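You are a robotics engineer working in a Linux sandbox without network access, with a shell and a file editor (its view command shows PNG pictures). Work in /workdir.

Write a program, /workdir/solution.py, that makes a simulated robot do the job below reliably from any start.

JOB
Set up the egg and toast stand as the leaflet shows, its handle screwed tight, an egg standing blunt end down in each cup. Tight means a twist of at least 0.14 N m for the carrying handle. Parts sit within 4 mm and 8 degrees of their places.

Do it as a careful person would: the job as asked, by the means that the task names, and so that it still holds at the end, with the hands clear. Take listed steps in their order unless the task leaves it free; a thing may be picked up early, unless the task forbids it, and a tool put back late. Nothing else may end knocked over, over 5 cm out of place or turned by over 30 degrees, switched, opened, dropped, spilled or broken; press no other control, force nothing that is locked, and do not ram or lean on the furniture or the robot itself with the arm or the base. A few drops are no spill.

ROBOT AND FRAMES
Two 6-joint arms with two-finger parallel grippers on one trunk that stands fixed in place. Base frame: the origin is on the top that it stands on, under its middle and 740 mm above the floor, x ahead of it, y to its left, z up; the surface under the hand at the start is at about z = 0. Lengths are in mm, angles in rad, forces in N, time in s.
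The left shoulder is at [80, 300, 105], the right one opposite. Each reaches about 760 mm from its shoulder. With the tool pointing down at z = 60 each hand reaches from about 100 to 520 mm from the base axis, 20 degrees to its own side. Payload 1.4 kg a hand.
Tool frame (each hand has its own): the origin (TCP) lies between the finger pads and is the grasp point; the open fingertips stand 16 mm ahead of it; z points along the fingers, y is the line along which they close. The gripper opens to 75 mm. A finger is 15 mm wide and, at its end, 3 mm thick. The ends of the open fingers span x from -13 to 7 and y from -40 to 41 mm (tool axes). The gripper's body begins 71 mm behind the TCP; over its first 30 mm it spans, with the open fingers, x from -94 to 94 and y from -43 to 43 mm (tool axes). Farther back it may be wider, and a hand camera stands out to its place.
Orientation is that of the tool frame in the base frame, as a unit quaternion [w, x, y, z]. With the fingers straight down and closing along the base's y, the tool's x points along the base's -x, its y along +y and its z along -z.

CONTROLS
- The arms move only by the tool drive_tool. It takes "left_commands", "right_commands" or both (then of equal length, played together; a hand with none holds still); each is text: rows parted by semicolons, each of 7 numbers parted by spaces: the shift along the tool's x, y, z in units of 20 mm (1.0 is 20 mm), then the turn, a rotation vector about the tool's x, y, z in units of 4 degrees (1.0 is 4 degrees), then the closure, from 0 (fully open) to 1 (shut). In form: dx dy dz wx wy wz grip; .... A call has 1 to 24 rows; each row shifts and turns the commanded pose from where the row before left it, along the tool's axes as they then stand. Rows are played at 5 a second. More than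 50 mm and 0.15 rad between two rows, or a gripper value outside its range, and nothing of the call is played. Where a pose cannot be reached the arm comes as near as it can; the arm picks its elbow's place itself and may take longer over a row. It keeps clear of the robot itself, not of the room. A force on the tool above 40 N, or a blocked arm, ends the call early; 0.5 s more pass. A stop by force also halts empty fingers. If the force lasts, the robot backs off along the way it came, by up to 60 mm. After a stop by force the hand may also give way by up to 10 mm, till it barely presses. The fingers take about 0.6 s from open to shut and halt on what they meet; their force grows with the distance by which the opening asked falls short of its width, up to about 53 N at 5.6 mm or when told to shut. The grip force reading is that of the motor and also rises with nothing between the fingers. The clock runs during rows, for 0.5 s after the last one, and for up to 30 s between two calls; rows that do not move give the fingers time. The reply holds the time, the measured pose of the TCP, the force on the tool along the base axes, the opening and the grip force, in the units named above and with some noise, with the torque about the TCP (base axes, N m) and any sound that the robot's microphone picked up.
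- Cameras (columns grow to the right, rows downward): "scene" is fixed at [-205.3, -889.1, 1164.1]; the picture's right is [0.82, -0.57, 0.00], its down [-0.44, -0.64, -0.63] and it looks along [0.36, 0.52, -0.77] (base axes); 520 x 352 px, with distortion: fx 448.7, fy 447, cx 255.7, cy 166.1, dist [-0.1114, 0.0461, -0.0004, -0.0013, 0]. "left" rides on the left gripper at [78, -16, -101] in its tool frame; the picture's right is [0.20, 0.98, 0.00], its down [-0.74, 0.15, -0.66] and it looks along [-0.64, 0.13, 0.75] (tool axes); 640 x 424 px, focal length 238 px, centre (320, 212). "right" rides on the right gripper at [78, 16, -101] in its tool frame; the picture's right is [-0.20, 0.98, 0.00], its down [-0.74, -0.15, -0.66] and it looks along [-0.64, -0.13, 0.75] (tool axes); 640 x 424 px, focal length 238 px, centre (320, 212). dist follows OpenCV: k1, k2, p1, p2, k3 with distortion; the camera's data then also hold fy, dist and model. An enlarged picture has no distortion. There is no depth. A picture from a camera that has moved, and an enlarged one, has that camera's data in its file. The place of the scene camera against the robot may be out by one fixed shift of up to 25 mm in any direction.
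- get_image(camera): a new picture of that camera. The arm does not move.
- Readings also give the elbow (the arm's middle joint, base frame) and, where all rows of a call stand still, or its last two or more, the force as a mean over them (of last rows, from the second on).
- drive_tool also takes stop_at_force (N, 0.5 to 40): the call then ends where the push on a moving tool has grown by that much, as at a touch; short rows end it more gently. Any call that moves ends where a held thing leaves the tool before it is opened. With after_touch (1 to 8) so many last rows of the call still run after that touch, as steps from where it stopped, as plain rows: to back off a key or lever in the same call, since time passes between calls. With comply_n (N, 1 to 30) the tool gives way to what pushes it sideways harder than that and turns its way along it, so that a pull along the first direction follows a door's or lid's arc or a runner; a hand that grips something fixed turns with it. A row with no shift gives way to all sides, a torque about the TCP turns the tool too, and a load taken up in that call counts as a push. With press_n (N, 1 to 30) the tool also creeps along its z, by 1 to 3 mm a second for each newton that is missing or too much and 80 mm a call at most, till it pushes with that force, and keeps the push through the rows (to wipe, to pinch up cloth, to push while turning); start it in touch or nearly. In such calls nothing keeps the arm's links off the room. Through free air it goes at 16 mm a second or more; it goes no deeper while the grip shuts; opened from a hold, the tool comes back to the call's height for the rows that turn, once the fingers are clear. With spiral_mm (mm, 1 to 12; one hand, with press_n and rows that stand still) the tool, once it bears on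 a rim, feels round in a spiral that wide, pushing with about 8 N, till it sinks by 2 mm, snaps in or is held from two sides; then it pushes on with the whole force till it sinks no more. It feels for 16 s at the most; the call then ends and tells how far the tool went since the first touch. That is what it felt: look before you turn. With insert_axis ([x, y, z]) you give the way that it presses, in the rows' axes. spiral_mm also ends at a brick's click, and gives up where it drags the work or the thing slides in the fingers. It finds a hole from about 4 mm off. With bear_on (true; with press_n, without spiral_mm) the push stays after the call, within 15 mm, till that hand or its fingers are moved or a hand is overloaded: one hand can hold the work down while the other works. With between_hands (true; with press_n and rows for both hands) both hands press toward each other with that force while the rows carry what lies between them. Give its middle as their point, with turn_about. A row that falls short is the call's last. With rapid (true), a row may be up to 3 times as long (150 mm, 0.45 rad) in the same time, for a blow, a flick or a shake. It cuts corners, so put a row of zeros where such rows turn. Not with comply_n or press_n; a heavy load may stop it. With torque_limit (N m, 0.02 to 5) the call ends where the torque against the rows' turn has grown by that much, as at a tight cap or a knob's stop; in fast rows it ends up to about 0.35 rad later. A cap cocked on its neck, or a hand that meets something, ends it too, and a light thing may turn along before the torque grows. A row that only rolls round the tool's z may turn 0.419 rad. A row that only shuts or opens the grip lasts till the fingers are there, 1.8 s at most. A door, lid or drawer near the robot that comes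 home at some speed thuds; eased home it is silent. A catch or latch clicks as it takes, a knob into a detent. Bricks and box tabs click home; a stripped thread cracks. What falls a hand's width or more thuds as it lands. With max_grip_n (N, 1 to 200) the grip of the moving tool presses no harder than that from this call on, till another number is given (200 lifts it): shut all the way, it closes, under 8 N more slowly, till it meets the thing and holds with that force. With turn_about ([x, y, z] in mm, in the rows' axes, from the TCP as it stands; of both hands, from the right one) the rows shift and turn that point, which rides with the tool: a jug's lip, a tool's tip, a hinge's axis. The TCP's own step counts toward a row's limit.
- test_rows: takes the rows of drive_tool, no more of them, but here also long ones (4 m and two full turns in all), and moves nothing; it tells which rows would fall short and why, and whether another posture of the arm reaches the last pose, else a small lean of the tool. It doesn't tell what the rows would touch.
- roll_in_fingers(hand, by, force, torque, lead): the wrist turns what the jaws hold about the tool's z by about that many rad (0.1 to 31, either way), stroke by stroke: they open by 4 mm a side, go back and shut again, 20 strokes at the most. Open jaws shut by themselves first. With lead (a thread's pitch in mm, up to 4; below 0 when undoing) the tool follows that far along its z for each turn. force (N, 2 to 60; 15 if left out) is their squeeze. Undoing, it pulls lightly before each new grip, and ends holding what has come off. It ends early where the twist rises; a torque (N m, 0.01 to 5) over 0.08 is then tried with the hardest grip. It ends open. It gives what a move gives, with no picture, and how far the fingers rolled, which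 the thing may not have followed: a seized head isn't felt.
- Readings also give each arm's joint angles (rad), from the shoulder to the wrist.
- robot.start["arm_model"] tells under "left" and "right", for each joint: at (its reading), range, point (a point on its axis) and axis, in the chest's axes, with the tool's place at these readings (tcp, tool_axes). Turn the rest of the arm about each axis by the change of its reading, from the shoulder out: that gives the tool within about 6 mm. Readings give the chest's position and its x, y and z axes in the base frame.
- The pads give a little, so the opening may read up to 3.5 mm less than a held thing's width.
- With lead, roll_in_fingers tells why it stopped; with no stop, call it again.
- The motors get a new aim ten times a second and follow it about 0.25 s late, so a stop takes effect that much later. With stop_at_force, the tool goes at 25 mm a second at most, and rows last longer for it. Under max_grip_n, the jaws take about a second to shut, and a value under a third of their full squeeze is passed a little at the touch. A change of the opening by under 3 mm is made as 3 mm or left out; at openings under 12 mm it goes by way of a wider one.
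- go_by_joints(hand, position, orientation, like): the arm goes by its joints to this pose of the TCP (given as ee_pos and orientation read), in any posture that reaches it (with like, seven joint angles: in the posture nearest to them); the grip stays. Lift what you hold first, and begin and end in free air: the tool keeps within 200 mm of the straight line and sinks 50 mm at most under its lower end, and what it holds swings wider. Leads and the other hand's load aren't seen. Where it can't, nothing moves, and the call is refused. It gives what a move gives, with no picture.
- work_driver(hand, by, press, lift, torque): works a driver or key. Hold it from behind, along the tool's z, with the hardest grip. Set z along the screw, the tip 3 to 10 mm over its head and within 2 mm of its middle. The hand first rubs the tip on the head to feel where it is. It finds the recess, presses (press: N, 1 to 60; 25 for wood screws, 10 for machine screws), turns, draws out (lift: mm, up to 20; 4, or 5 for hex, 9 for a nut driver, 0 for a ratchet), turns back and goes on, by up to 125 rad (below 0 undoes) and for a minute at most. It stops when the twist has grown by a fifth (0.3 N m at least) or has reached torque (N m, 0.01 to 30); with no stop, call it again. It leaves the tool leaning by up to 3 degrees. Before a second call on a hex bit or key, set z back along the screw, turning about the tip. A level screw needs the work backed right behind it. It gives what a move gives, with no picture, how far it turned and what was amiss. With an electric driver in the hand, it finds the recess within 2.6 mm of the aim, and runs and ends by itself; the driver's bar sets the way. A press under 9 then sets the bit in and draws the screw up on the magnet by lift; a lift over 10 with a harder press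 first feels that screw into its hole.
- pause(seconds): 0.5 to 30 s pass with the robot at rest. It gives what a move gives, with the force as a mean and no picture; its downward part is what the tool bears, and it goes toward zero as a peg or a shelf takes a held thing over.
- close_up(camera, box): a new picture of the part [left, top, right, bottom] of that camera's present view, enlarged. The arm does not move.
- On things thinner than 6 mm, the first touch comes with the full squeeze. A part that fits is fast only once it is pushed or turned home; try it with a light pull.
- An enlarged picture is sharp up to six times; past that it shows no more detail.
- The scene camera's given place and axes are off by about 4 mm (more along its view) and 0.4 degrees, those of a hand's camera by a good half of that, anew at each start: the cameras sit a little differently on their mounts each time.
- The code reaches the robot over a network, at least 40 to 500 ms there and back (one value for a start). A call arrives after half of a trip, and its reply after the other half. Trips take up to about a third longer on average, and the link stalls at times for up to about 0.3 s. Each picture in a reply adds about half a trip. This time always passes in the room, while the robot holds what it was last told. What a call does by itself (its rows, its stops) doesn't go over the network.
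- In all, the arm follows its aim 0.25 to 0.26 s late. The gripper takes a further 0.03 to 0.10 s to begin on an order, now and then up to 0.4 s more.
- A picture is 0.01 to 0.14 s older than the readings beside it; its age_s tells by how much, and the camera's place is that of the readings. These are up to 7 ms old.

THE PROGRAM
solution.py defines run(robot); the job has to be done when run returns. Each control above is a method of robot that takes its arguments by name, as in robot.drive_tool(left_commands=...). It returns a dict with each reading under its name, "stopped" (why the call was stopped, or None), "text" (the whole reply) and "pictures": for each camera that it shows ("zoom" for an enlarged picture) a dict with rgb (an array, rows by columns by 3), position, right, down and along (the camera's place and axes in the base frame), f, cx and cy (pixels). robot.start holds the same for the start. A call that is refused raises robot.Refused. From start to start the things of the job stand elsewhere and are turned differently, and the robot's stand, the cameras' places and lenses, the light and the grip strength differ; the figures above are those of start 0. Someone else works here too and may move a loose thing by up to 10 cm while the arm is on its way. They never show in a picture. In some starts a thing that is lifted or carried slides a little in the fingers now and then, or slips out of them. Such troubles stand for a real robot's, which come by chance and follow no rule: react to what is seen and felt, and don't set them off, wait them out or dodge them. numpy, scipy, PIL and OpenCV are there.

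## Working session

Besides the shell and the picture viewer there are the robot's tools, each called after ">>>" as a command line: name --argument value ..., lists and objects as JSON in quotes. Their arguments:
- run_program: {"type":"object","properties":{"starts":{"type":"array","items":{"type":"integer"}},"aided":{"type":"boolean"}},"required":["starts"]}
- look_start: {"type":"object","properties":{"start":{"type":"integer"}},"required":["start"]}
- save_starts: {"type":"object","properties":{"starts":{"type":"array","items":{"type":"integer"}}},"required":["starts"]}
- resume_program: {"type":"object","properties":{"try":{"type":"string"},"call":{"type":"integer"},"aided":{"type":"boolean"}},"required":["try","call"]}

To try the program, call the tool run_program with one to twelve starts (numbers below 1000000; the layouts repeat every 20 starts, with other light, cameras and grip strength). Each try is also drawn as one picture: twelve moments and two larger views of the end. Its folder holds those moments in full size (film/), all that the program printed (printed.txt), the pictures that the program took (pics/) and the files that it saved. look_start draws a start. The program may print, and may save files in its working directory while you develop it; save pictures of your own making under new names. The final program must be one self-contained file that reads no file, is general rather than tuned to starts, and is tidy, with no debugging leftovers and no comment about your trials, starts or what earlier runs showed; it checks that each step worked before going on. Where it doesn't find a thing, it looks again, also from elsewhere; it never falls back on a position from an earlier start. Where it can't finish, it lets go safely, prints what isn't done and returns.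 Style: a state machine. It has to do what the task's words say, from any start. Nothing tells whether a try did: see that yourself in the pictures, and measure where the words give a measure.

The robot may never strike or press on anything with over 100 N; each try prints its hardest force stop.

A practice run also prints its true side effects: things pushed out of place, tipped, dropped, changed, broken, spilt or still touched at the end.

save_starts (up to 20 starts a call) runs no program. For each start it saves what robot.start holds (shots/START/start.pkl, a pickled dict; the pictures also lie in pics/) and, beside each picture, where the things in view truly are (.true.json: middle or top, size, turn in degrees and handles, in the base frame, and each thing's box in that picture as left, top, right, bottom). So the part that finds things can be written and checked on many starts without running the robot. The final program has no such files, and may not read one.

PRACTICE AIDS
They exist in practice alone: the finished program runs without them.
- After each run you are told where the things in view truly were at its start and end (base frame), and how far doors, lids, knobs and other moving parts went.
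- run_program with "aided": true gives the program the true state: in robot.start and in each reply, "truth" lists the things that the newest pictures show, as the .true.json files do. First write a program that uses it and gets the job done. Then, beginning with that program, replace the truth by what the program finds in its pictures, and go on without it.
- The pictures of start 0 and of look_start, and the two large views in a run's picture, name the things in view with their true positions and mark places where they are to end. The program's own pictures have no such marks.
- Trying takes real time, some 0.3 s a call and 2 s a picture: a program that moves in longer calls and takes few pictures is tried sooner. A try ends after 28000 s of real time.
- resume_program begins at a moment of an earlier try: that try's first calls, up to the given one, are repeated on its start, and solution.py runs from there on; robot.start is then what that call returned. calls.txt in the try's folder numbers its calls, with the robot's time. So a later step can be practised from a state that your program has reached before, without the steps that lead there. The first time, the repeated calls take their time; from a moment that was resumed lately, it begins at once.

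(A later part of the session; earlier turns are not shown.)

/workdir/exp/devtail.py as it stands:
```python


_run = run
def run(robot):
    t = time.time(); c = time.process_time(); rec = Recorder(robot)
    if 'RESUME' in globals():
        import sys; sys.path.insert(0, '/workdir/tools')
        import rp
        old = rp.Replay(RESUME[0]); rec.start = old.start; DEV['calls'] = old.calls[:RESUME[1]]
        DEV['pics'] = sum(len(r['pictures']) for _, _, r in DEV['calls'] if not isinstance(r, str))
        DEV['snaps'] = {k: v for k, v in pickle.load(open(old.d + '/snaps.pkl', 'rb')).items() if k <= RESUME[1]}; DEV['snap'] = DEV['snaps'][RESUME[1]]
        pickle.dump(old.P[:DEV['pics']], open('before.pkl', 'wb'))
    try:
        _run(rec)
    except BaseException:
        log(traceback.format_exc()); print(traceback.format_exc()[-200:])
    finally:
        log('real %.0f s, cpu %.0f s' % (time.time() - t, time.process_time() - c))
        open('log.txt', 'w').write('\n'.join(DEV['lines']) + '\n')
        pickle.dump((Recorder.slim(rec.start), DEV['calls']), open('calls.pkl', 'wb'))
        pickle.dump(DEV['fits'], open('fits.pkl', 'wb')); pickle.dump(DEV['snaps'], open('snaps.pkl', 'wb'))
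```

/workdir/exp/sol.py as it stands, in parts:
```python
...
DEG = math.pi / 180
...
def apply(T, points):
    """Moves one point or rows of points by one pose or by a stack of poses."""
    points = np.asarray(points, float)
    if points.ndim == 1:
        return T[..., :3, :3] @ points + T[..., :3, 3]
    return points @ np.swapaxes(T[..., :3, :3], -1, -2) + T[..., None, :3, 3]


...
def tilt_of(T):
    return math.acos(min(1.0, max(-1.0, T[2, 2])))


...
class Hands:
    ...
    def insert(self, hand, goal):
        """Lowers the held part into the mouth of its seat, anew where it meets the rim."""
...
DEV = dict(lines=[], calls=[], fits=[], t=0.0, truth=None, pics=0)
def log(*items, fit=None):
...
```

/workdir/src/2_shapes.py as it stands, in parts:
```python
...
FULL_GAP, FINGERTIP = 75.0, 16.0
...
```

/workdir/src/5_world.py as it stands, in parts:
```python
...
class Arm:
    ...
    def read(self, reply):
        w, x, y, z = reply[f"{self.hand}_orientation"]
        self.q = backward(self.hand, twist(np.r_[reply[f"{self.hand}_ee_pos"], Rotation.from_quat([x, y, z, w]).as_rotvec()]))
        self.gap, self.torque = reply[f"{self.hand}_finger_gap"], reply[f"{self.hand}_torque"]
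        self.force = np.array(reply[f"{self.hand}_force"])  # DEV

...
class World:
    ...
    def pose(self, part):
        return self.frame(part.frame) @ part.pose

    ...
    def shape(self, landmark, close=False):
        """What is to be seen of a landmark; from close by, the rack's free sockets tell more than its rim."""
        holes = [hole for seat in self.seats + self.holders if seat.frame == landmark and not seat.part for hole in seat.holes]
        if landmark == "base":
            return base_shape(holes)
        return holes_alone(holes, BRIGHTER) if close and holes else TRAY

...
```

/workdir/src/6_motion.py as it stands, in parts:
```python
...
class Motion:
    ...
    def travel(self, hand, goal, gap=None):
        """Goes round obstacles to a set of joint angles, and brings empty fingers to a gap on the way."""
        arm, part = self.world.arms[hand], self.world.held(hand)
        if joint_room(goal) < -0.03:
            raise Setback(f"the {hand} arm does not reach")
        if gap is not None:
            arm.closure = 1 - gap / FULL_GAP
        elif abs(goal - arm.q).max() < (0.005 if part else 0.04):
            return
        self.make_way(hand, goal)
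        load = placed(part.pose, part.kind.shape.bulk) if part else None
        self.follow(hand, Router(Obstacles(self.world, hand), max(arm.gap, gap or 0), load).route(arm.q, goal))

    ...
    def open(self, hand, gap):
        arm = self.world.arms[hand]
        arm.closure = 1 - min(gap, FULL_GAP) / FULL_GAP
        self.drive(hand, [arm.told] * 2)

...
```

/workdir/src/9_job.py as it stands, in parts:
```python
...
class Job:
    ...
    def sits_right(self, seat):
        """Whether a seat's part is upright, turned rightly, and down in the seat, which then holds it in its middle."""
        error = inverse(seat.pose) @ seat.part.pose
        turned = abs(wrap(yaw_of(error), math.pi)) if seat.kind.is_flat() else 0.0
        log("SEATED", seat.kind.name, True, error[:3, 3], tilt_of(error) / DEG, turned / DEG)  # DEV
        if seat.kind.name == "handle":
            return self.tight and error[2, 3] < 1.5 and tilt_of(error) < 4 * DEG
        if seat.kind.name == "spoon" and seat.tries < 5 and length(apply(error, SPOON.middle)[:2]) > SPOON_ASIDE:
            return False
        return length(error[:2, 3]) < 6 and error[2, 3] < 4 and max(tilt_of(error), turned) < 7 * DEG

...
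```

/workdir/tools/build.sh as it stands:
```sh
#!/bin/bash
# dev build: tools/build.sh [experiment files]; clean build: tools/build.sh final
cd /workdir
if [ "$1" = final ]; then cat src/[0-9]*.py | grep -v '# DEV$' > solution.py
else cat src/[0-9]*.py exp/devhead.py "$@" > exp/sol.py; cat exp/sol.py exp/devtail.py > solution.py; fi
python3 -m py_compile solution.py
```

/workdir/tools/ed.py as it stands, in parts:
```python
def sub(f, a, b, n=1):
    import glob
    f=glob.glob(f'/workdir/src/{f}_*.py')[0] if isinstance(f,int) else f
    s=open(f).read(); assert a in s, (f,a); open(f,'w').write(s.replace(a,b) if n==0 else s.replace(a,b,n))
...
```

```bash
cd /workdir && ls runs | tail -40; grep -h "SEATED spoon" runs/03[01]*/log.txt runs/03[01]*/*/log.txt 2>/dev/null | head -c 5000
```

```text
028_start18
028_start2
028_start3
028_start5
028_start7
029_start200
029_start201
029_start202
029_start203
029_start205
029_start206
029_start207
029_start218
030_start221
030_start222
030_start228
030_start230
030_start232
030_start235
030_start236
030_start238
031_start223
031_start224
031_start229
031_start231
031_start233
031_start234
031_start237
031_start239
031_start241
032_start300
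032_start301
032_start302
032_start303
032_start304
032_start305
032_start306
032_start307
032_start308
032_start309
758 1456s SEATED spoon True [-0.09 0.84 0.70] 1.95 0.40
787 1504s SEATED spoon True [-1.00 0.84 -0.42] 2.29 1.09
823 1561s SEATED spoon True [-0.01 0.77 0.02] 2.12 1.05
850 1607s SEATED spoon True [-0.99 0.35 -0.16] 2.10 0.85
860 1638s SEATED spoon True [-1.13 0.79 -0.05] 2.15 0.73
860 1638s SEATED spoon True [-0.16 0.69 -0.11] 1.86 0.29
860 1638s SEATED spoon True [0.03 1.55 -0.21] 2.26 0.94
860 1638s SEATED spoon True [0.39 1.26 -0.13] 2.02 0.87
607 1104s SEATED spoon True [-0.34 1.18 0.06] 1.96 1.20
645 1162s SEATED spoon True [-0.52 0.59 -0.25] 2.06 0.96
691 1233s SEATED spoon True [-0.06 0.99 0.25] 1.66 0.61
741 1299s SEATED spoon True [-1.01 0.81 0.29] 2.00 1.55
751 1329s SEATED spoon True [-0.42 1.62 -0.49] 2.66 0.84
751 1329s SEATED spoon True [-0.00 0.97 -0.14] 1.49 0.40
751 1329s SEATED spoon True [-0.08 1.48 -0.79] 2.72 0.43
751 1329s SEATED spoon True [-0.56 1.32 0.28] 2.18 1.82
634 948s SEATED spoon True [1.10 -1.15 -0.54] 2.03 0.80
667 987s SEATED spoon True [-0.01 -1.04 0.91] 1.68 1.38
691 1022s SEATED spoon True [0.60 -0.99 0.77] 1.57 1.94
719 1058s SEATED spoon True [0.95 -1.29 0.28] 1.89 1.32
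729 1082s SEATED spoon True [0.67 -1.35 -0.74] 2.25 1.76
729 1082s SEATED spoon True [-0.00 -1.43 0.01] 1.84 1.63
729 1082s SEATED spoon True [0.19 -1.59 -0.29] 2.29 1.37
729 1082s SEATED spoon True [0.55 -1.36 -0.74] 1.93 3.29
539 952s SEATED spoon True [0.8 1.1 -3.0] 1.39 1.15
570 995s SEATED spoon True [-0.27 1.78 -2.04] 1.70 1.07
591 1030s SEATED spoon True [-1.58 1.31 -1.26] 1.07 2.64
616 1066s SEATED spoon True [0.41 0.42 0.11] 1.44 1.91
626 1092s SEATED spoon True [0.31 1.64 -0.73] 2.17 0.23
626 1092s SEATED spoon True [-0.96 1.10 -1.37] 2.21 2.07
626 1092s SEATED spoon True [-0.15 2.38 -0.89] 2.54 1.30
626 1092s SEATED spoon True [1.69 1.43 -1.12] 1.31 1.04
612 1149s SEATED spoon True [0.40 0.42 2.86] 2.48 2.94
658 1230s SEATED spoon True [0.91 1.41 -2.85] 2.69 1.26
707 1314s SEATED spoon True [0.06 0.47 -0.16] 1.52 0.54
735 1368s SEATED spoon True [-0.83 1.85 -0.88] 2.31 2.53
745 1395s SEATED spoon True [0.06 1.71 -0.72] 2.28 2.57
745 1395s SEATED spoon True [-0.30 1.27 -1.28] 2.51 0.65
745 1395s SEATED spoon True [0.12 1.61 -1.14] 2.27 1.12
745 1395s SEATED spoon True [-0.44 1.20 -0.50] 2.13 2.33
693 1007s SEATED spoon True [0.34 1.63 -0.45] 1.61 0.85
718 1046s SEATED spoon True [-0.84 0.87 0.85] 3.75 0.47
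741 1074s SEATED spoon True [-0.25 0.89 0.78] 1.29 1.44
809 1147s SEATED spoon True [1.69 0.65 0.62] 1.52 0.18
821 1174s SEATED spoon True [0.48 2.44 -0.30] 2.91 0.89
821 1174s SEATED spoon True [-0.00 0.49 0.72] 0.98 0.57
821 1174s SEATED spoon True [-0.16 2.35 -0.83] 2.49 0.08
821 1174s SEATED spoon True [0.60 1.53 -0.33] 2.13 0.29
663 1030s SEATED spoon True [-0.67 -1.31 -1.13] 1.42 1.71
689 1071s SEATED spoon True [1.40 -1.07 0.21] 2.20 1.43
716 1110s SEATED spoon True [0.51 -1.06 1.01] 1.31 2.38
753 1157s SEATED spoon True [2.22 -0.54 -0.61] 2.78 1.56
764 1186s SEATED spoon True [0.28 -0.22 -0.29] 1.17 4.90
764 1186s SEATED spoon True [0.56 -1.96 -0.02] 2.33 1.92
764 1186s SEATED spoon True [0.02 -1.00 1.57] 2.55 2.57
764 1186s SEATED spoon True [0.16 -1.15 0.10] 2.40 0.28
596 844s SEATED spoon True [0.74 -1.20 1.00] 1.57 2.45
616 872s SEATED spoon True [-0.08 -0.81 0.45] 1.88 0.21
647 911s SEATED spoon True [0.35 -1.68 0.51] 2.04 2.07
684 948s SEATED spoon True [0.52 -1.00 -0.24] 1.99 1.48
694 971s SEATED spoon True [1.04 -1.44 -0.68] 1.94 4.77
694 971s SEATED spoon True [0.70 -1.91 -0.35] 1.85 1.71
694 971s SEATED spoon True [-0.01 -1.83 -0.55] 2.43 2.66
694 971s SEATED spoon True [0.61 -1.34 -0.94] 2.35 1.81
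580 953s SEATED spoon True [0.56 -1.19 0.14] 1.81 1.52
616 1001s SEATED spoon True [1.13 -1.15 1.14] 2.30 1.19
642 1041s SEATED spoon True [1.61 -1.21 -0.07] 2.04 0.27
668 1078s SEATED spoon True [0.15 -1.24 1.63] 3.88 1.36
680 1111s SEATED spoon True [-0.27 -1.29 1.65] 1.54 1.30
680 1111s SEATED spoon True [1.14 -0.70 0.69] 1.63 0.68
680 1111s SEATED spoon True [0.38 -1.19 -0.02] 4.85 0.31
680 1111s SEATED spoon True [0.69 -1.98 -0.85] 2.37 0.58
594 877s SEATED spoon True [-0.16 -0.66 -1.52] 1.36 1.45
623 914s SEATED spoon True [-0.04 -0.77 -0.27] 1.60 2.11
657 952s SEATED spoon True [-0.09 -1.05 -1.09] 1.48 2.41
706 1008s SEATED spoon True [-0.58 -1.38 -1.33] 2.05 1.79
718 1036s SEATED spoon True [0.04 -1.40 -0.53] 1.98 1.01
718 1036s SEATED spoon True [0.12 -2.19 -0.36] 2.75 2.39
718 1036s SEATED spoon True [0.42 -1.65 -0.20] 2.00 1.54
718 1036s SEATED spoon True [-0.11 -2.32 -0.20] 3.01 2.48
524 718s SEATED spoon True [0.51 -0.91 0.81] 1.70 2.42
546 748s SEATED spoon True [-0.44 1.98 -2.31] 1.93 0.18
587 796s SEATED spoon True [-0.58 0.60 -1.65] 1.96 1.11
615 832s SEATED spoon True [-0.29 1.73 -2.38] 1.51 0.19
625 856s SEATED spoon True [-0.01 2.55 -0.57] 2.68 1.05
625 856s SEATED spoon True [-0.17 1.86 -1.83] 1.95 0.49
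625 856s SEATED spoon True [-0.22 -1.48 -0.60] 2.38 1.98
625 856s SEATED spoon True [0.11 1.53 -2.58] 1.98 0.36
607 948s SEATED spoon True [-1.17 -0.89 1.05
```

```bash
cd /workdir && cat tools/ed.py && python3 - <<'E'
import re
p='src/6_motion.py'; s=open(p).read()
a='''        if gap is not None:
            arm.closure = 1 - gap / FULL_GAP
        elif abs(goal - arm.q).max() < (0.005 if part else 0.04):
            return
'''
b='''        if gap is None:
            if abs(goal - arm.q).max() < (0.005 if part else 0.04):
                return
        elif gap < arm.gap - 20:
            self.open(hand, gap)
        else:
            arm.closure = 1 - gap / FULL_GAP
'''
assert a in s; s=s.replace(a,b)
s=s.replace('''"""Goes round obstacles to a set of joint angles, and brings empty fingers to a gap on the way."""''','''"""Goes round obstacles to a set of joint angles, and brings empty fingers to a gap, first or on the way."""''')
open(p,'w').write(s)
p='src/9_job.py'; s=open(p).read()
a='''tilt_of(error) / DEG, turned / DEG)  # DEV'''
b='''tilt_of(error) / DEG, turned / DEG, "mid", apply(error, seat.kind.shape.middle)[:2], "at", seat.pose[:2, 3])  # DEV'''
assert a in s; open(p,'w').write(s.replace(a,b))
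E
grep -n "SPOON" src/2_shapes.py src/5_world.py | head; grep -n "middle" src/2_shapes.py; sed -n '/^def spoon/,/^$/p' src/2_shapes.py; tools/build.sh && python3 tools/lint.py | head; cat tools/sum.py
```

```text
def sub(f, a, b, n=1):
    import glob
    f=glob.glob(f'/workdir/src/{f}_*.py')[0] if isinstance(f,int) else f
    s=open(f).read(); assert a in s, (f,a); open(f,'w').write(s.replace(a,b) if n==0 else s.replace(a,b,n))
def between(f,a,b,new):
    import glob
    f=glob.glob(f'/workdir/src/{f}_*.py')[0] if isinstance(f,int) else f
    s=open(f).read(); i=s.index(a); j=s.index(b,i) if b else len(s); open(f,'w').write(s[:i]+new+s[j:])
src/2_shapes.py:138:SPOON_HOLES = [(38 * a, 59 * b, 0, 5) for a, b in QUARTERS]
src/2_shapes.py:142:RACK_SPOONS = [standing(-95.5, y, TRAY_FLOOR, math.pi / 2) for y in (-92.5, -32.5, 27.5, 87.5)]
src/2_shapes.py:167:SPOON = Shape([spoon_bowl(), lathe((62, 1.5), (72, 1.5), count=12), lathe((0, 3.8), (0.7, 4.5), (61, 4.5), (62, 3.5))],
src/5_world.py:92:    Kind("spoon", SPOON, ((4.7, -0.15, -0.05), (6, 0.26, 0.38)), 2, HARD, (0.035, 0.035, 0.025), (91, 72, 110, 50),
src/5_world.py:137:            + [sunk("spoon", [hole]) for hole in SPOON_HOLES])
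src/5_world.py:145:            + [socket("spoon", pose, 18, 5.1, (0,)) for pose in RACK_SPOONS])
2:# A part's frame has its origin under its middle and z along its axis; hoops and spoon bowls lie in x-z.
43:        self.middle = self.corners.mean(0)
54:        along = unit(self.middle - eye)
67:            run = np.r_[0, np.cumsum(length(np.diff(flat(loop), axis=0)))] * length(self.middle - eye) / 1000
132:# The base's frame lies in the middle of its top, a tray's under its middle. The rack is the tray with sockets.
def spoon_bowl():
    a = np.linspace(0, math.pi, 21)
    return lathe(*zip(88 - 18 * np.cos(a), 12 * np.sin(a)), count=32) * [1, 0.2, 1]

unused: []
unused local contact {'tilt'}
attr? outline mean 227
2372 lines; longest 133
# compact summary of runs: tools/sum.py 17 [start]
import sys,glob,re
for d in sorted(glob.glob('/workdir/runs/%03d_start%s'%(int(sys.argv[1]),sys.argv[2] if sys.argv[2:] else '*'))):
    print(d.split('/')[-1]); fin=[]; out=[]
    for l in open(d+'/log.txt'):
        p=l.replace('[',' ').replace(']',' ').split()
        if len(p)<3 or not p[0].isdigit():
            out.append('\n  '+l.rstrip()[:150]); continue
        k=p[2]
        if k=='==': state=p[3]
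        if k=='!' and 'stopped' not in l and 'stops so far' in l: continue
        if k=='SEATED' and state=='inspect':
            v=list(map(float,p[-5:])); fin.append(((v[0]**2+v[1]**2)**.5,v[2],v[3],v[4])); continue
        if k=='FINAL' and fin: l=l.rstrip()+' worst %.1f %.1f %.0f %.0f'%tuple(map(max,zip(*fin))); fin=[]
        if k=='PLAN':
            p=l.replace('salt pot','salt').split(); out.append(' | %s %s %s%s%s%s'%(p[0],p[3],p[4][0].upper(),'w'*(float(p[5])>60),p[6],'*'*(' True ' in l)))
            out.append(' ')
        elif k=='lined': out.append('.')
        elif k=='hover': out.append('h')
        elif k=='tap': out.append('T')
        elif k=='watch': out.append('W' if p[3]!='None' else 'w')
        elif k=='stroke': out.append('s'); last=p[-2:]
        elif k=='SEATED':
            v=list(map(float,p[-5:])); out.append(' %s%s %.1f,%.1f,%.0f°'%('(%s)'%','.join(last) if p[3]=='handle' else '','' if p[-6]=='True' else p[-6],(v[0]**2+v[1]**2)**.5,v[2],v[3]))
        elif k in('SETBACK','NO','REFUSED','real','!','Traceback','LOST','FINAL','FALLEN','DROP'): out.append('\n  '+l.rstrip()[:150]+'\n  ')
    t=re.sub(r'\n\s*\n','\n',''.join(out)).rstrip(); print(t if len(t)<4200 else t[:3900]+' ...'+t[-200:])
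```

```bash
cd /workdir && python3 - <<'E'
import sys; sys.path.insert(0,'tools')
from ed import sub
sub(9,''', "mid", apply(error, seat.kind.shape.middle)[:2], "at", seat.pose[:2, 3])  # DEV''',''')  # DEV
        log("MID", seat.kind.name, apply(error, seat.kind.shape.middle)[:2], "at", seat.pose[:2, 3])  # DEV''')
E
tools/build.sh; nproc; uptime
```

```text
2
 20:36:07 up 8 min,  0 users,  load average: 0.00, 0.04, 0.03
```

>>> run_program --starts '[304,310,311,312,313,314,315,320]'

```text
start 304: the program ran to its end; ended at 1184 s after 749 calls; force stops 0; side effects: none; picture: runs/033_start304/film.png
truly, at the start (base frame, mm): cruet base middle [338.0, -147.0, 17.0], turned 5.0 degrees; toast hoop middle [440.0, 200.0, 47.0], turned -93.0 degrees; egg cup middle [273.0, -397.0, 25.0], turned -90.0 degrees; boiled egg middle [463.0, -400.0, 31.0], turned -90.0 degrees; egg spoon middle [267.0, 204.0, 57.0], turned -93.0 degrees; toast hoop middle [438.0, 155.0, 47.0], turned -93.0 degrees; egg cup middle [273.0, -480.0, 25.0], turned -90.0 degrees; boiled egg middle [385.0, -400.0, 31.0], turned -90.0 degrees; egg spoon middle [264.0, 144.0, 57.0], turned -93.0 degrees; toast hoop middle [436.0, 110.0, 47.0], turned -93.0 degrees; egg cup middle [133.0, -463.0, 21.0], turned 153.0 degrees; boiled egg middle [463.0, -480.0, 31.0], turned -90.0 degrees; egg spoon middle [261.0, 84.0, 57.0], turned -93.0 degrees; toast hoop middle [433.0, 65.0, 47.0], turned -93.0 degrees; egg cup middle [357.0, -567.0, 25.0], turned -90.0 degrees; boiled egg middle [385.0, -480.0, 31.0], turned -90.0 degrees
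truly, at the end (base frame, mm): cruet base middle [338.0, -147.0, 17.0], turned 5.0 degrees; toast hoop middle [363.0, -145.0, 51.0], turned -175.0 degrees; egg cup middle [433.0, -179.0, 29.0], turned -56.0 degrees; boiled egg middle [242.0, -116.0, 64.0], turned 5.0 degrees; egg spoon middle [305.0, -209.0, 61.0], turned -175.0 degrees; toast hoop middle [384.0, -144.0, 51.0], turned -175.0 degrees; egg cup middle [242.0, -116.0, 29.0], turned 81.0 degrees; boiled egg middle [426.0, -100.0, 63.0], turned 170.0 degrees; egg spoon middle [295.0, -91.0, 61.0], turned -175.0 degrees; toast hoop middle [289.0, -151.0, 51.0], turned -175.0 degrees; egg cup middle [426.0, -99.0, 29.0], turned -127.0 degrees; boiled egg middle [248.0, -195.0, 63.0], turned 137.0 degrees; egg spoon middle [381.0, -202.0, 61.0], turned -175.0 degrees; toast hoop middle [310.0, -149.0, 51.0], turned -175.0 degrees; egg cup middle [248.0, -194.0, 29.0], turned -40.0 degrees; boiled egg middle [433.0, -179.0, 63.0], turned -39.0 degrees
The stand is set up.

start 310: the program ran to its end; ended at 1060 s after 827 calls; force stops 0; side effects: none; picture: runs/033_start310/film.png
truly, at the start (base frame, mm): cruet base middle [303.0, -200.0, 17.0], turned -163.0 degrees; toast hoop middle [437.0, 203.0, 47.0], turned -89.0 degrees; egg cup middle [247.0, -385.0, 25.0], turned -91.0 degrees; boiled egg middle [437.0, -392.0, 31.0], turned -91.0 degrees; egg spoon middle [264.0, 195.0, 57.0], turned -89.0 degrees; toast hoop middle [438.0, 158.0, 47.0], turned -89.0 degrees; egg cup middle [245.0, -468.0, 25.0], turned -91.0 degrees; boiled egg middle [359.0, -390.0, 31.0], turned -91.0 degrees; egg spoon middle [265.0, 135.0, 57.0], turned -89.0 degrees; toast hoop middle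 [439.0, 113.0, 47.0], turned -89.0 degrees; egg cup middle [219.0, -572.0, 25.0], turned 140.0 degrees; boiled egg middle [435.0, -472.0, 31.0], turned -91.0 degrees; egg spoon middle [266.0, 75.0, 57.0], turned -89.0 degrees; toast hoop middle [439.0, 68.0, 47.0], turned -89.0 degrees; egg cup middle [342.0, -548.0, 25.0], turned -166.0 degrees; boiled egg middle [357.0, -470.0, 31.0], turned -91.0 degrees
truly, at the end (base frame, mm): cruet base middle [303.0, -200.0, 17.0], turned -163.0 degrees; toast hoop middle [329.0, -192.0, 51.0], turned -163.0 degrees; egg cup middle [379.0, -135.0, 29.0], turned 46.0 degrees; boiled egg middle [202.0, -189.0, 63.0], turned -29.0 degrees; egg spoon middle [283.0, -268.0, 61.0], turned -163.0 degrees; toast hoop middle [348.0, -186.0, 51.0], turned -163.0 degrees; egg cup middle [403.0, -211.0, 29.0], turned -28.0 degrees; boiled egg middle [403.0, -211.0, 63.0], turned -71.0 degrees; egg spoon middle [249.0, -154.0, 61.0], turned -162.0 degrees; toast hoop middle [254.0, -215.0, 51.0], turned -163.0 degrees; egg cup middle [202.0, -189.0, 29.0], turned -24.0 degrees; boiled egg middle [225.0, -265.0, 63.0], turned 150.0 degrees; egg spoon middle [355.0, -246.0, 61.0], turned -163.0 degrees; toast hoop middle [279.0, -207.0, 51.0], turned -163.0 degrees; egg cup middle [225.0, -265.0, 29.0], turned 166.0 degrees; boiled egg middle [380.0, -135.0, 63.0], turned 0.0 degrees
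The stand is set up.

start 311: the program ran to its end; ended at 886 s after 658 calls; force stops 0; side effects: none; picture: runs/033_start311/film.png
truly, at the start (base frame, mm): cruet base middle [303.0, -223.0, 17.0], turned -3.0 degrees; toast hoop middle [348.0, 171.0, 47.0], turned -90.0 degrees; egg cup middle [198.0, -428.0, 25.0], turned -90.0 degrees; boiled egg middle [388.0, -432.0, 31.0], turned -90.0 degrees; egg spoon middle [175.0, 165.0, 57.0], turned -90.0 degrees; toast hoop middle [348.0, 126.0, 47.0], turned -90.0 degrees; egg cup middle [198.0, -511.0, 25.0], turned -90.0 degrees; boiled egg middle [310.0, -432.0, 31.0], turned -90.0 degrees; egg spoon middle [175.0, 105.0, 57.0], turned -90.0 degrees; toast hoop middle [349.0, 81.0, 47.0], turned -90.0 degrees; egg cup middle [189.0, -628.0, 25.0], turned 130.0 degrees; boiled egg middle [388.0, -512.0, 31.0], turned -90.0 degrees; egg spoon middle [176.0, 45.0, 57.0], turned -90.0 degrees; toast hoop middle [349.0, 36.0, 47.0], turned -90.0 degrees; egg cup middle [282.0, -599.0, 25.0], turned -90.0 degrees; boiled egg middle [310.0, -512.0, 31.0], turned -90.0 degrees
truly, at the end (base frame, mm): cruet base middle [303.0, -223.0, 17.0], turned -3.0 degrees; toast hoop middle [256.0, -220.0, 51.0], turned 177.0 degrees; egg cup middle [399.0, -188.0, 29.0], turned 43.0 degrees; boiled egg middle [399.0, -188.0, 63.0], turned -49.0 degrees; egg spoon middle [263.0, -280.0, 61.0], turned 176.0 degrees; toast hoop middle [351.0, -225.0, 51.0], turned -3.0 degrees; egg cup middle [393.0, -268.0, 29.0], turned -19.0 degrees; boiled egg middle [213.0, -178.0, 63.0], turned -21.0 degrees; egg spoon middle [269.0, -161.0, 61.0], turned 176.0 degrees; toast hoop middle [282.0,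 -221.0, 51.0], turned 177.0 degrees; egg cup middle [213.0, -178.0, 29.0], turned -38.0 degrees; boiled egg middle [208.0, -257.0, 63.0], turned -35.0 degrees; egg spoon middle [338.0, -284.0, 61.0], turned 178.0 degrees; toast hoop middle [328.0, -225.0, 51.0], turned -3.0 degrees; egg cup middle [208.0, -257.0, 29.0], turned -143.0 degrees; boiled egg middle [394.0, -268.0, 63.0], turned -33.0 degrees
The stand is set up.

start 312: the program ran to its end; ended at 1334 s after 735 calls; force stops 0; side effects: none; picture: runs/033_start312/film.png
truly, at the start (base frame, mm): cruet base middle [361.0, -252.0, 17.0], turned 177.0 degrees; toast hoop middle [434.0, 145.0, 47.0], turned -92.0 degrees; egg cup middle [257.0, -448.0, 25.0], turned -89.0 degrees; boiled egg middle [447.0, -447.0, 31.0], turned -89.0 degrees; egg spoon middle [261.0, 147.0, 57.0], turned -92.0 degrees; toast hoop middle [432.0, 100.0, 47.0], turned -92.0 degrees; egg cup middle [259.0, -531.0, 25.0], turned -89.0 degrees; boiled egg middle [369.0, -449.0, 31.0], turned -89.0 degrees; egg spoon middle [258.0, 87.0, 57.0], turned -92.0 degrees; toast hoop middle [430.0, 55.0, 47.0], turned -92.0 degrees; boiled egg middle [449.0, -527.0, 31.0], turned -89.0 degrees; egg spoon middle [256.0, 27.0, 57.0], turned -92.0 degrees; toast hoop middle [428.0, 10.0, 47.0], turned -92.0 degrees; egg cup middle [345.0, -617.0, 25.0], turned -89.0 degrees; boiled egg middle [371.0, -529.0, 31.0], turned -89.0 degrees; egg spoon middle [254.0, -33.0, 57.0], turned -92.0 degrees
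truly, at the end (base frame, mm): cruet base middle [361.0, -252.0, 17.0], turned 177.0 degrees; toast hoop middle [316.0, -250.0, 51.0], turned 177.0 degrees; egg cup middle [455.0, -217.0, 29.0], turned -32.0 degrees; boiled egg middle [456.0, -217.0, 63.0], turned -62.0 degrees; egg spoon middle [320.0, -309.0, 61.0], turned 177.0 degrees; toast hoop middle [412.0, -255.0, 51.0], turned -3.0 degrees; egg cup middle [452.0, -296.0, 29.0], turned -106.0 degrees; boiled egg middle [269.0, -208.0, 63.0], turned 59.0 degrees; egg spoon middle [326.0, -191.0, 61.0], turned 177.0 degrees; toast hoop middle [338.0, -251.0, 51.0], turned 177.0 degrees; egg cup middle [269.0, -209.0, 29.0], turned -50.0 degrees; boiled egg middle [267.0, -288.0, 63.0], turned 49.0 degrees; egg spoon middle [396.0, -313.0, 61.0], turned 177.0 degrees; toast hoop middle [385.0, -254.0, 51.0], turned 177.0 degrees; egg cup middle [267.0, -288.0, 29.0], turned -1.0 degrees; boiled egg middle [452.0, -297.0, 63.0], turned -140.0 degrees
Setback: the right arm was held up: stopped in row 5 (right hand): the held thing left the tool; the commanded pose is now the measured one
Setback: the handle is not where it was let go
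The stand is set up.

start 313: the program ran to its end; ended at 1287 s after 776 calls; force stops 0; side effects: none; picture: runs/033_start313/film.png
truly, at the start (base frame, mm): cruet base middle [332.0, -233.0, 17.0], turned -14.0 degrees; toast hoop middle [424.0, 168.0, 47.0], turned -94.0 degrees; egg cup middle [265.0, -445.0, 25.0], turned -90.0 degrees; boiled egg middle [455.0, -447.0, 31.0], turned -90.0 degrees; egg spoon middle [252.0, 176.0, 57.0], turned -94.0 degrees; toast hoop middle [421.0, 123.0, 47.0], turned -94.0 degrees; egg cup middle [265.0, -528.0, 25.0], turned -90.0 degrees; boiled egg middle [377.0, -447.0, 31.0], turned -90.0 degrees; egg spoon middle [247.0, 116.0, 57.0], turned -94.0 degrees; toast hoop middle [418.0, 78.0, 47.0], turned -94.0 degrees; egg cup middle [257.0, -651.0, 25.0], turned 153.0 degrees; boiled egg middle [455.0, -527.0, 31.0], turned -90.0 degrees; egg spoon middle [243.0, 56.0, 57.0], turned -94.0 degrees; toast hoop middle [414.0, 33.0, 47.0], turned -94.0 degrees; egg cup middle [383.0, -600.0, 25.0], turned 49.0 degrees; boiled egg middle [377.0, -527.0, 31.0], turned -90.0 degrees
truly, at the end (base frame, mm): cruet base middle [332.0, -233.0, 17.0], turned -14.0 degrees; toast hoop middle [285.0, -221.0, 51.0], turned 167.0 degrees; egg cup middle [432.0, -215.0, 29.0], turned -44.0 degrees; boiled egg middle [250.0, -173.0, 64.0], turned 133.0 degrees; egg spoon middle [281.0, -281.0, 61.0], turned 166.0 degrees; toast hoop middle [382.0, -244.0, 51.0], turned -14.0 degrees; egg cup middle [413.0, -293.0, 29.0], turned -103.0 degrees; boiled egg middle [413.0, -294.0, 63.0], turned 165.0 degrees; egg spoon middle [309.0, -166.0, 61.0], turned 166.0 degrees; toast hoop middle [308.0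, -227.0, 51.0], turned 167.0 degrees; egg cup middle [251.0, -173.0, 29.0], turned -24.0 degrees; boiled egg middle [233.0, -250.0, 63.0], turned 89.0 degrees; egg spoon middle [355.0, -299.0, 61.0], turned 167.0 degrees; toast hoop middle [356.0, -239.0, 51.0], turned -13.0 degrees; egg cup middle [233.0, -250.0, 29.0], turned 82.0 degrees; boiled egg middle [431.0, -216.0, 63.0], turned 136.0 degrees
The stand is set up.

start 314: the program ran to its end; ended at 1055 s after 651 calls; force stops 0; side effects: none; picture: runs/033_start314/film.png
truly, at the start (base frame, mm): cruet base middle [297.0, -233.0, 17.0], turned -105.0 degrees; toast hoop middle [364.0, 166.0, 47.0], turned -92.0 degrees; egg cup middle [223.0, -447.0, 25.0], turned -90.0 degrees; boiled egg middle [413.0, -450.0, 31.0], turned -90.0 degrees; egg spoon middle [191.0, 167.0, 57.0], turned -92.0 degrees; toast hoop middle [363.0, 121.0, 47.0], turned -92.0 degrees; egg cup middle [223.0, -530.0, 25.0], turned -90.0 degrees; boiled egg middle [335.0, -450.0, 31.0], turned -90.0 degrees; egg spoon middle [189.0, 107.0, 57.0], turned -92.0 degrees; toast hoop middle [361.0, 76.0, 47.0], turned -92.0 degrees; egg cup middle [47.0, -507.0, 21.0], turned -168.0 degrees; boiled egg middle [413.0, -530.0, 31.0], turned -90.0 degrees; egg spoon middle [187.0, 47.0, 57.0], turned -92.0 degrees; toast hoop middle [360.0, 31.0, 47.0], turned -92.0 degrees; egg cup middle [307.0, -617.0, 25.0], turned -90.0 degrees; boiled egg middle [335.0, -530.0, 31.0], turned -90.0 degrees
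truly, at the end (base frame, mm): cruet base middle [297.0, -233.0, 17.0], turned -105.0 degrees; toast hoop middle [304.0, -209.0, 51.0], turned -105.0 degrees; egg cup middle [283.0, -133.0, 29.0], turned 45.0 degrees; boiled egg middle [311.0, -334.0, 63.0], turned -30.0 degrees; egg spoon middle [230.0, -254.0, 61.0], turned -105.0 degrees; toast hoop middle [285.0, -278.0, 51.0], turned -105.0 degrees; egg cup middle [311.0, -333.0, 29.0], turned -90.0 degrees; boiled egg middle [283.0, -133.0, 64.0], turned -32.0 degrees; egg spoon middle [250.0, -181.0, 61.0], turned -105.0 degrees; toast hoop middle [309.0, -187.0, 51.0], turned -105.0 degrees; egg cup middle [359.0, -154.0, 29.0], turned -49.0 degrees; boiled egg middle [234.0, -312.0, 63.0], turned -13.0 degrees; egg spoon middle [344.0, -285.0, 61.0], turned -105.0 degrees; toast hoop middle [290.0, -257.0, 51.0], turned -105.0 degrees; egg cup middle [234.0, -312.0, 29.0], turned -121.0 degrees; boiled egg middle [359.0, -154.0, 63.0], turned 4.0 degrees
Setback: the right arm was held up: stopped in row 6 (right hand): the held thing left the tool; the commanded pose is now the measured one
The stand is set up.

start 315: the program ran to its end; ended at 1002 s after 726 calls; force stops 0; side effects: none; picture: runs/033_start315/film.png
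truly, at the start (base frame, mm): cruet base middle [312.0, -170.0, 17.0], turned -155.0 degrees; toast hoop middle [443.0, 210.0, 47.0], turned -90.0 degrees; egg cup middle [273.0, -397.0, 25.0], turned -90.0 degrees; boiled egg middle [463.0, -400.0, 31.0], turned -90.0 degrees; egg spoon middle [270.0, 205.0, 57.0], turned -90.0 degrees; toast hoop middle [443.0, 165.0, 47.0], turned -90.0 degrees; egg cup middle [273.0, -480.0, 25.0], turned -90.0 degrees; boiled egg middle [385.0, -400.0, 31.0], turned -90.0 degrees; egg spoon middle [270.0, 145.0, 57.0], turned -90.0 degrees; toast hoop middle [443.0, 120.0, 47.0], turned -90.0 degrees; egg cup middle [169.0, -447.0, 21.0], turned -12.0 degrees; boiled egg middle [463.0, -480.0, 31.0], turned -90.0 degrees; egg spoon middle [270.0, 85.0, 57.0], turned -90.0 degrees; toast hoop middle [443.0, 75.0, 47.0], turned -90.0 degrees; egg cup middle [357.0, -567.0, 25.0], turned -90.0 degrees; boiled egg middle [385.0, -480.0, 31.0], turned -90.0 degrees
truly, at the end (base frame, mm): cruet base middle [311.0, -170.0, 17.0], turned -155.0 degrees; toast hoop middle [337.0, -158.0, 51.0], turned 25.0 degrees; egg cup middle [412.0, -167.0, 29.0], turned 11.0 degrees; boiled egg middle [211.0, -174.0, 64.0], turned -24.0 degrees; egg spoon middle [302.0, -240.0, 61.0], turned -155.0 degrees; toast hoop middle [355.0, -149.0, 51.0], turned -155.0 degrees; egg cup middle [211.0, -174.0, 29.0], turned 85.0 degrees; boiled egg middle [379.0, -94.0, 64.0], turned -51.0 degrees; egg spoon middle [252.0, -132.0, 61.0], turned -155.0 degrees; toast hoop middle [268.0, -190.0, 51.0], turned -155.0 degrees; egg cup middle [379.0, -94.0, 29.0], turned 74.0 degrees; boiled egg middle [244.0, -246.0, 63.0], turned 158.0 degrees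; egg spoon middle [371.0, -208.0, 61.0], turned -156.0 degrees; toast hoop middle [286.0, -181.0, 51.0], turned -155.0 degrees; egg cup middle [244.0, -246.0, 29.0], turned -155.0 degrees; boiled egg middle [412.0, -167.0, 63.0], turned -66.0 degrees
The stand is set up.

start 320: the program ran to its end; ended at 1333 s after 817 calls; force stops 0; side effects: none; picture: runs/033_start320/film.png
truly, at the start (base frame, mm): cruet base middle [367.0, -199.0, 17.0], turned 175.0 degrees; toast hoop middle [436.0, 212.0, 47.0], turned -92.0 degrees; egg cup middle [267.0, -386.0, 25.0], turned -92.0 degrees; boiled egg middle [457.0, -394.0, 31.0], turned -92.0 degrees; egg spoon middle [263.0, 213.0, 57.0], turned -92.0 degrees; toast hoop middle [435.0, 167.0, 47.0], turned -92.0 degrees; egg cup middle [265.0, -468.0, 25.0], turned -92.0 degrees; boiled egg middle [379.0, -392.0, 31.0], turned -92.0 degrees; egg spoon middle [261.0, 153.0, 57.0], turned -92.0 degrees; toast hoop middle [433.0, 122.0, 47.0], turned -92.0 degrees; egg cup middle [228.0, -562.0, 25.0], turned -155.0 degrees; boiled egg middle [455.0, -474.0, 31.0], turned -92.0 degrees; egg spoon middle [259.0, 93.0, 57.0], turned -92.0 degrees; toast hoop middle [432.0, 77.0, 47.0], turned -92.0 degrees; egg cup middle [323.0, -549.0, 25.0], turned -9.0 degrees; boiled egg middle [377.0, -472.0, 31.0], turned -92.0 degrees
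truly, at the end (base frame, mm): cruet base middle [367.0, -199.0, 17.0], turned 175.0 degrees; toast hoop middle [322.0, -196.0, 51.0], turned 175.0 degrees; egg cup middle [463.0, -168.0, 29.0], turned 40.0 degrees; boiled egg middle [277.0, -152.0, 63.0], turned 23.0 degrees; egg spoon middle [324.0, -254.0, 61.0], turned 175.0 degrees; toast hoop middle [415.0, -204.0, 51.0], turned -5.0 degrees; egg cup middle [456.0, -247.0, 29.0], turned -53.0 degrees; boiled egg middle [463.0, -168.0, 63.0], turned -96.0 degrees; egg spoon middle [334.0, -137.0, 61.0], turned 175.0 degrees; toast hoop middle [342.0, -197.0, 51.0], turned 175.0 degrees; egg cup middle [278.0, -152.0, 29.0], turned 20.0 degrees; boiled egg middle [272.0, -231.0, 63.0], turned -117.0 degrees; egg spoon middle [400.0, -261.0, 61.0], turned 175.0 degrees; toast hoop middle [390.0, -201.0, 51.0], turned 175.0 degrees; egg cup middle [271.0, -231.0, 29.0], turned 62.0 degrees; boiled egg middle [456.0, -247.0, 63.0], turned 24.0 degrees
Setback: the right arm was held up: stopped in row 6 (right hand): the held thing left the tool; the commanded pose is now the measured one
The stand is set up.
```

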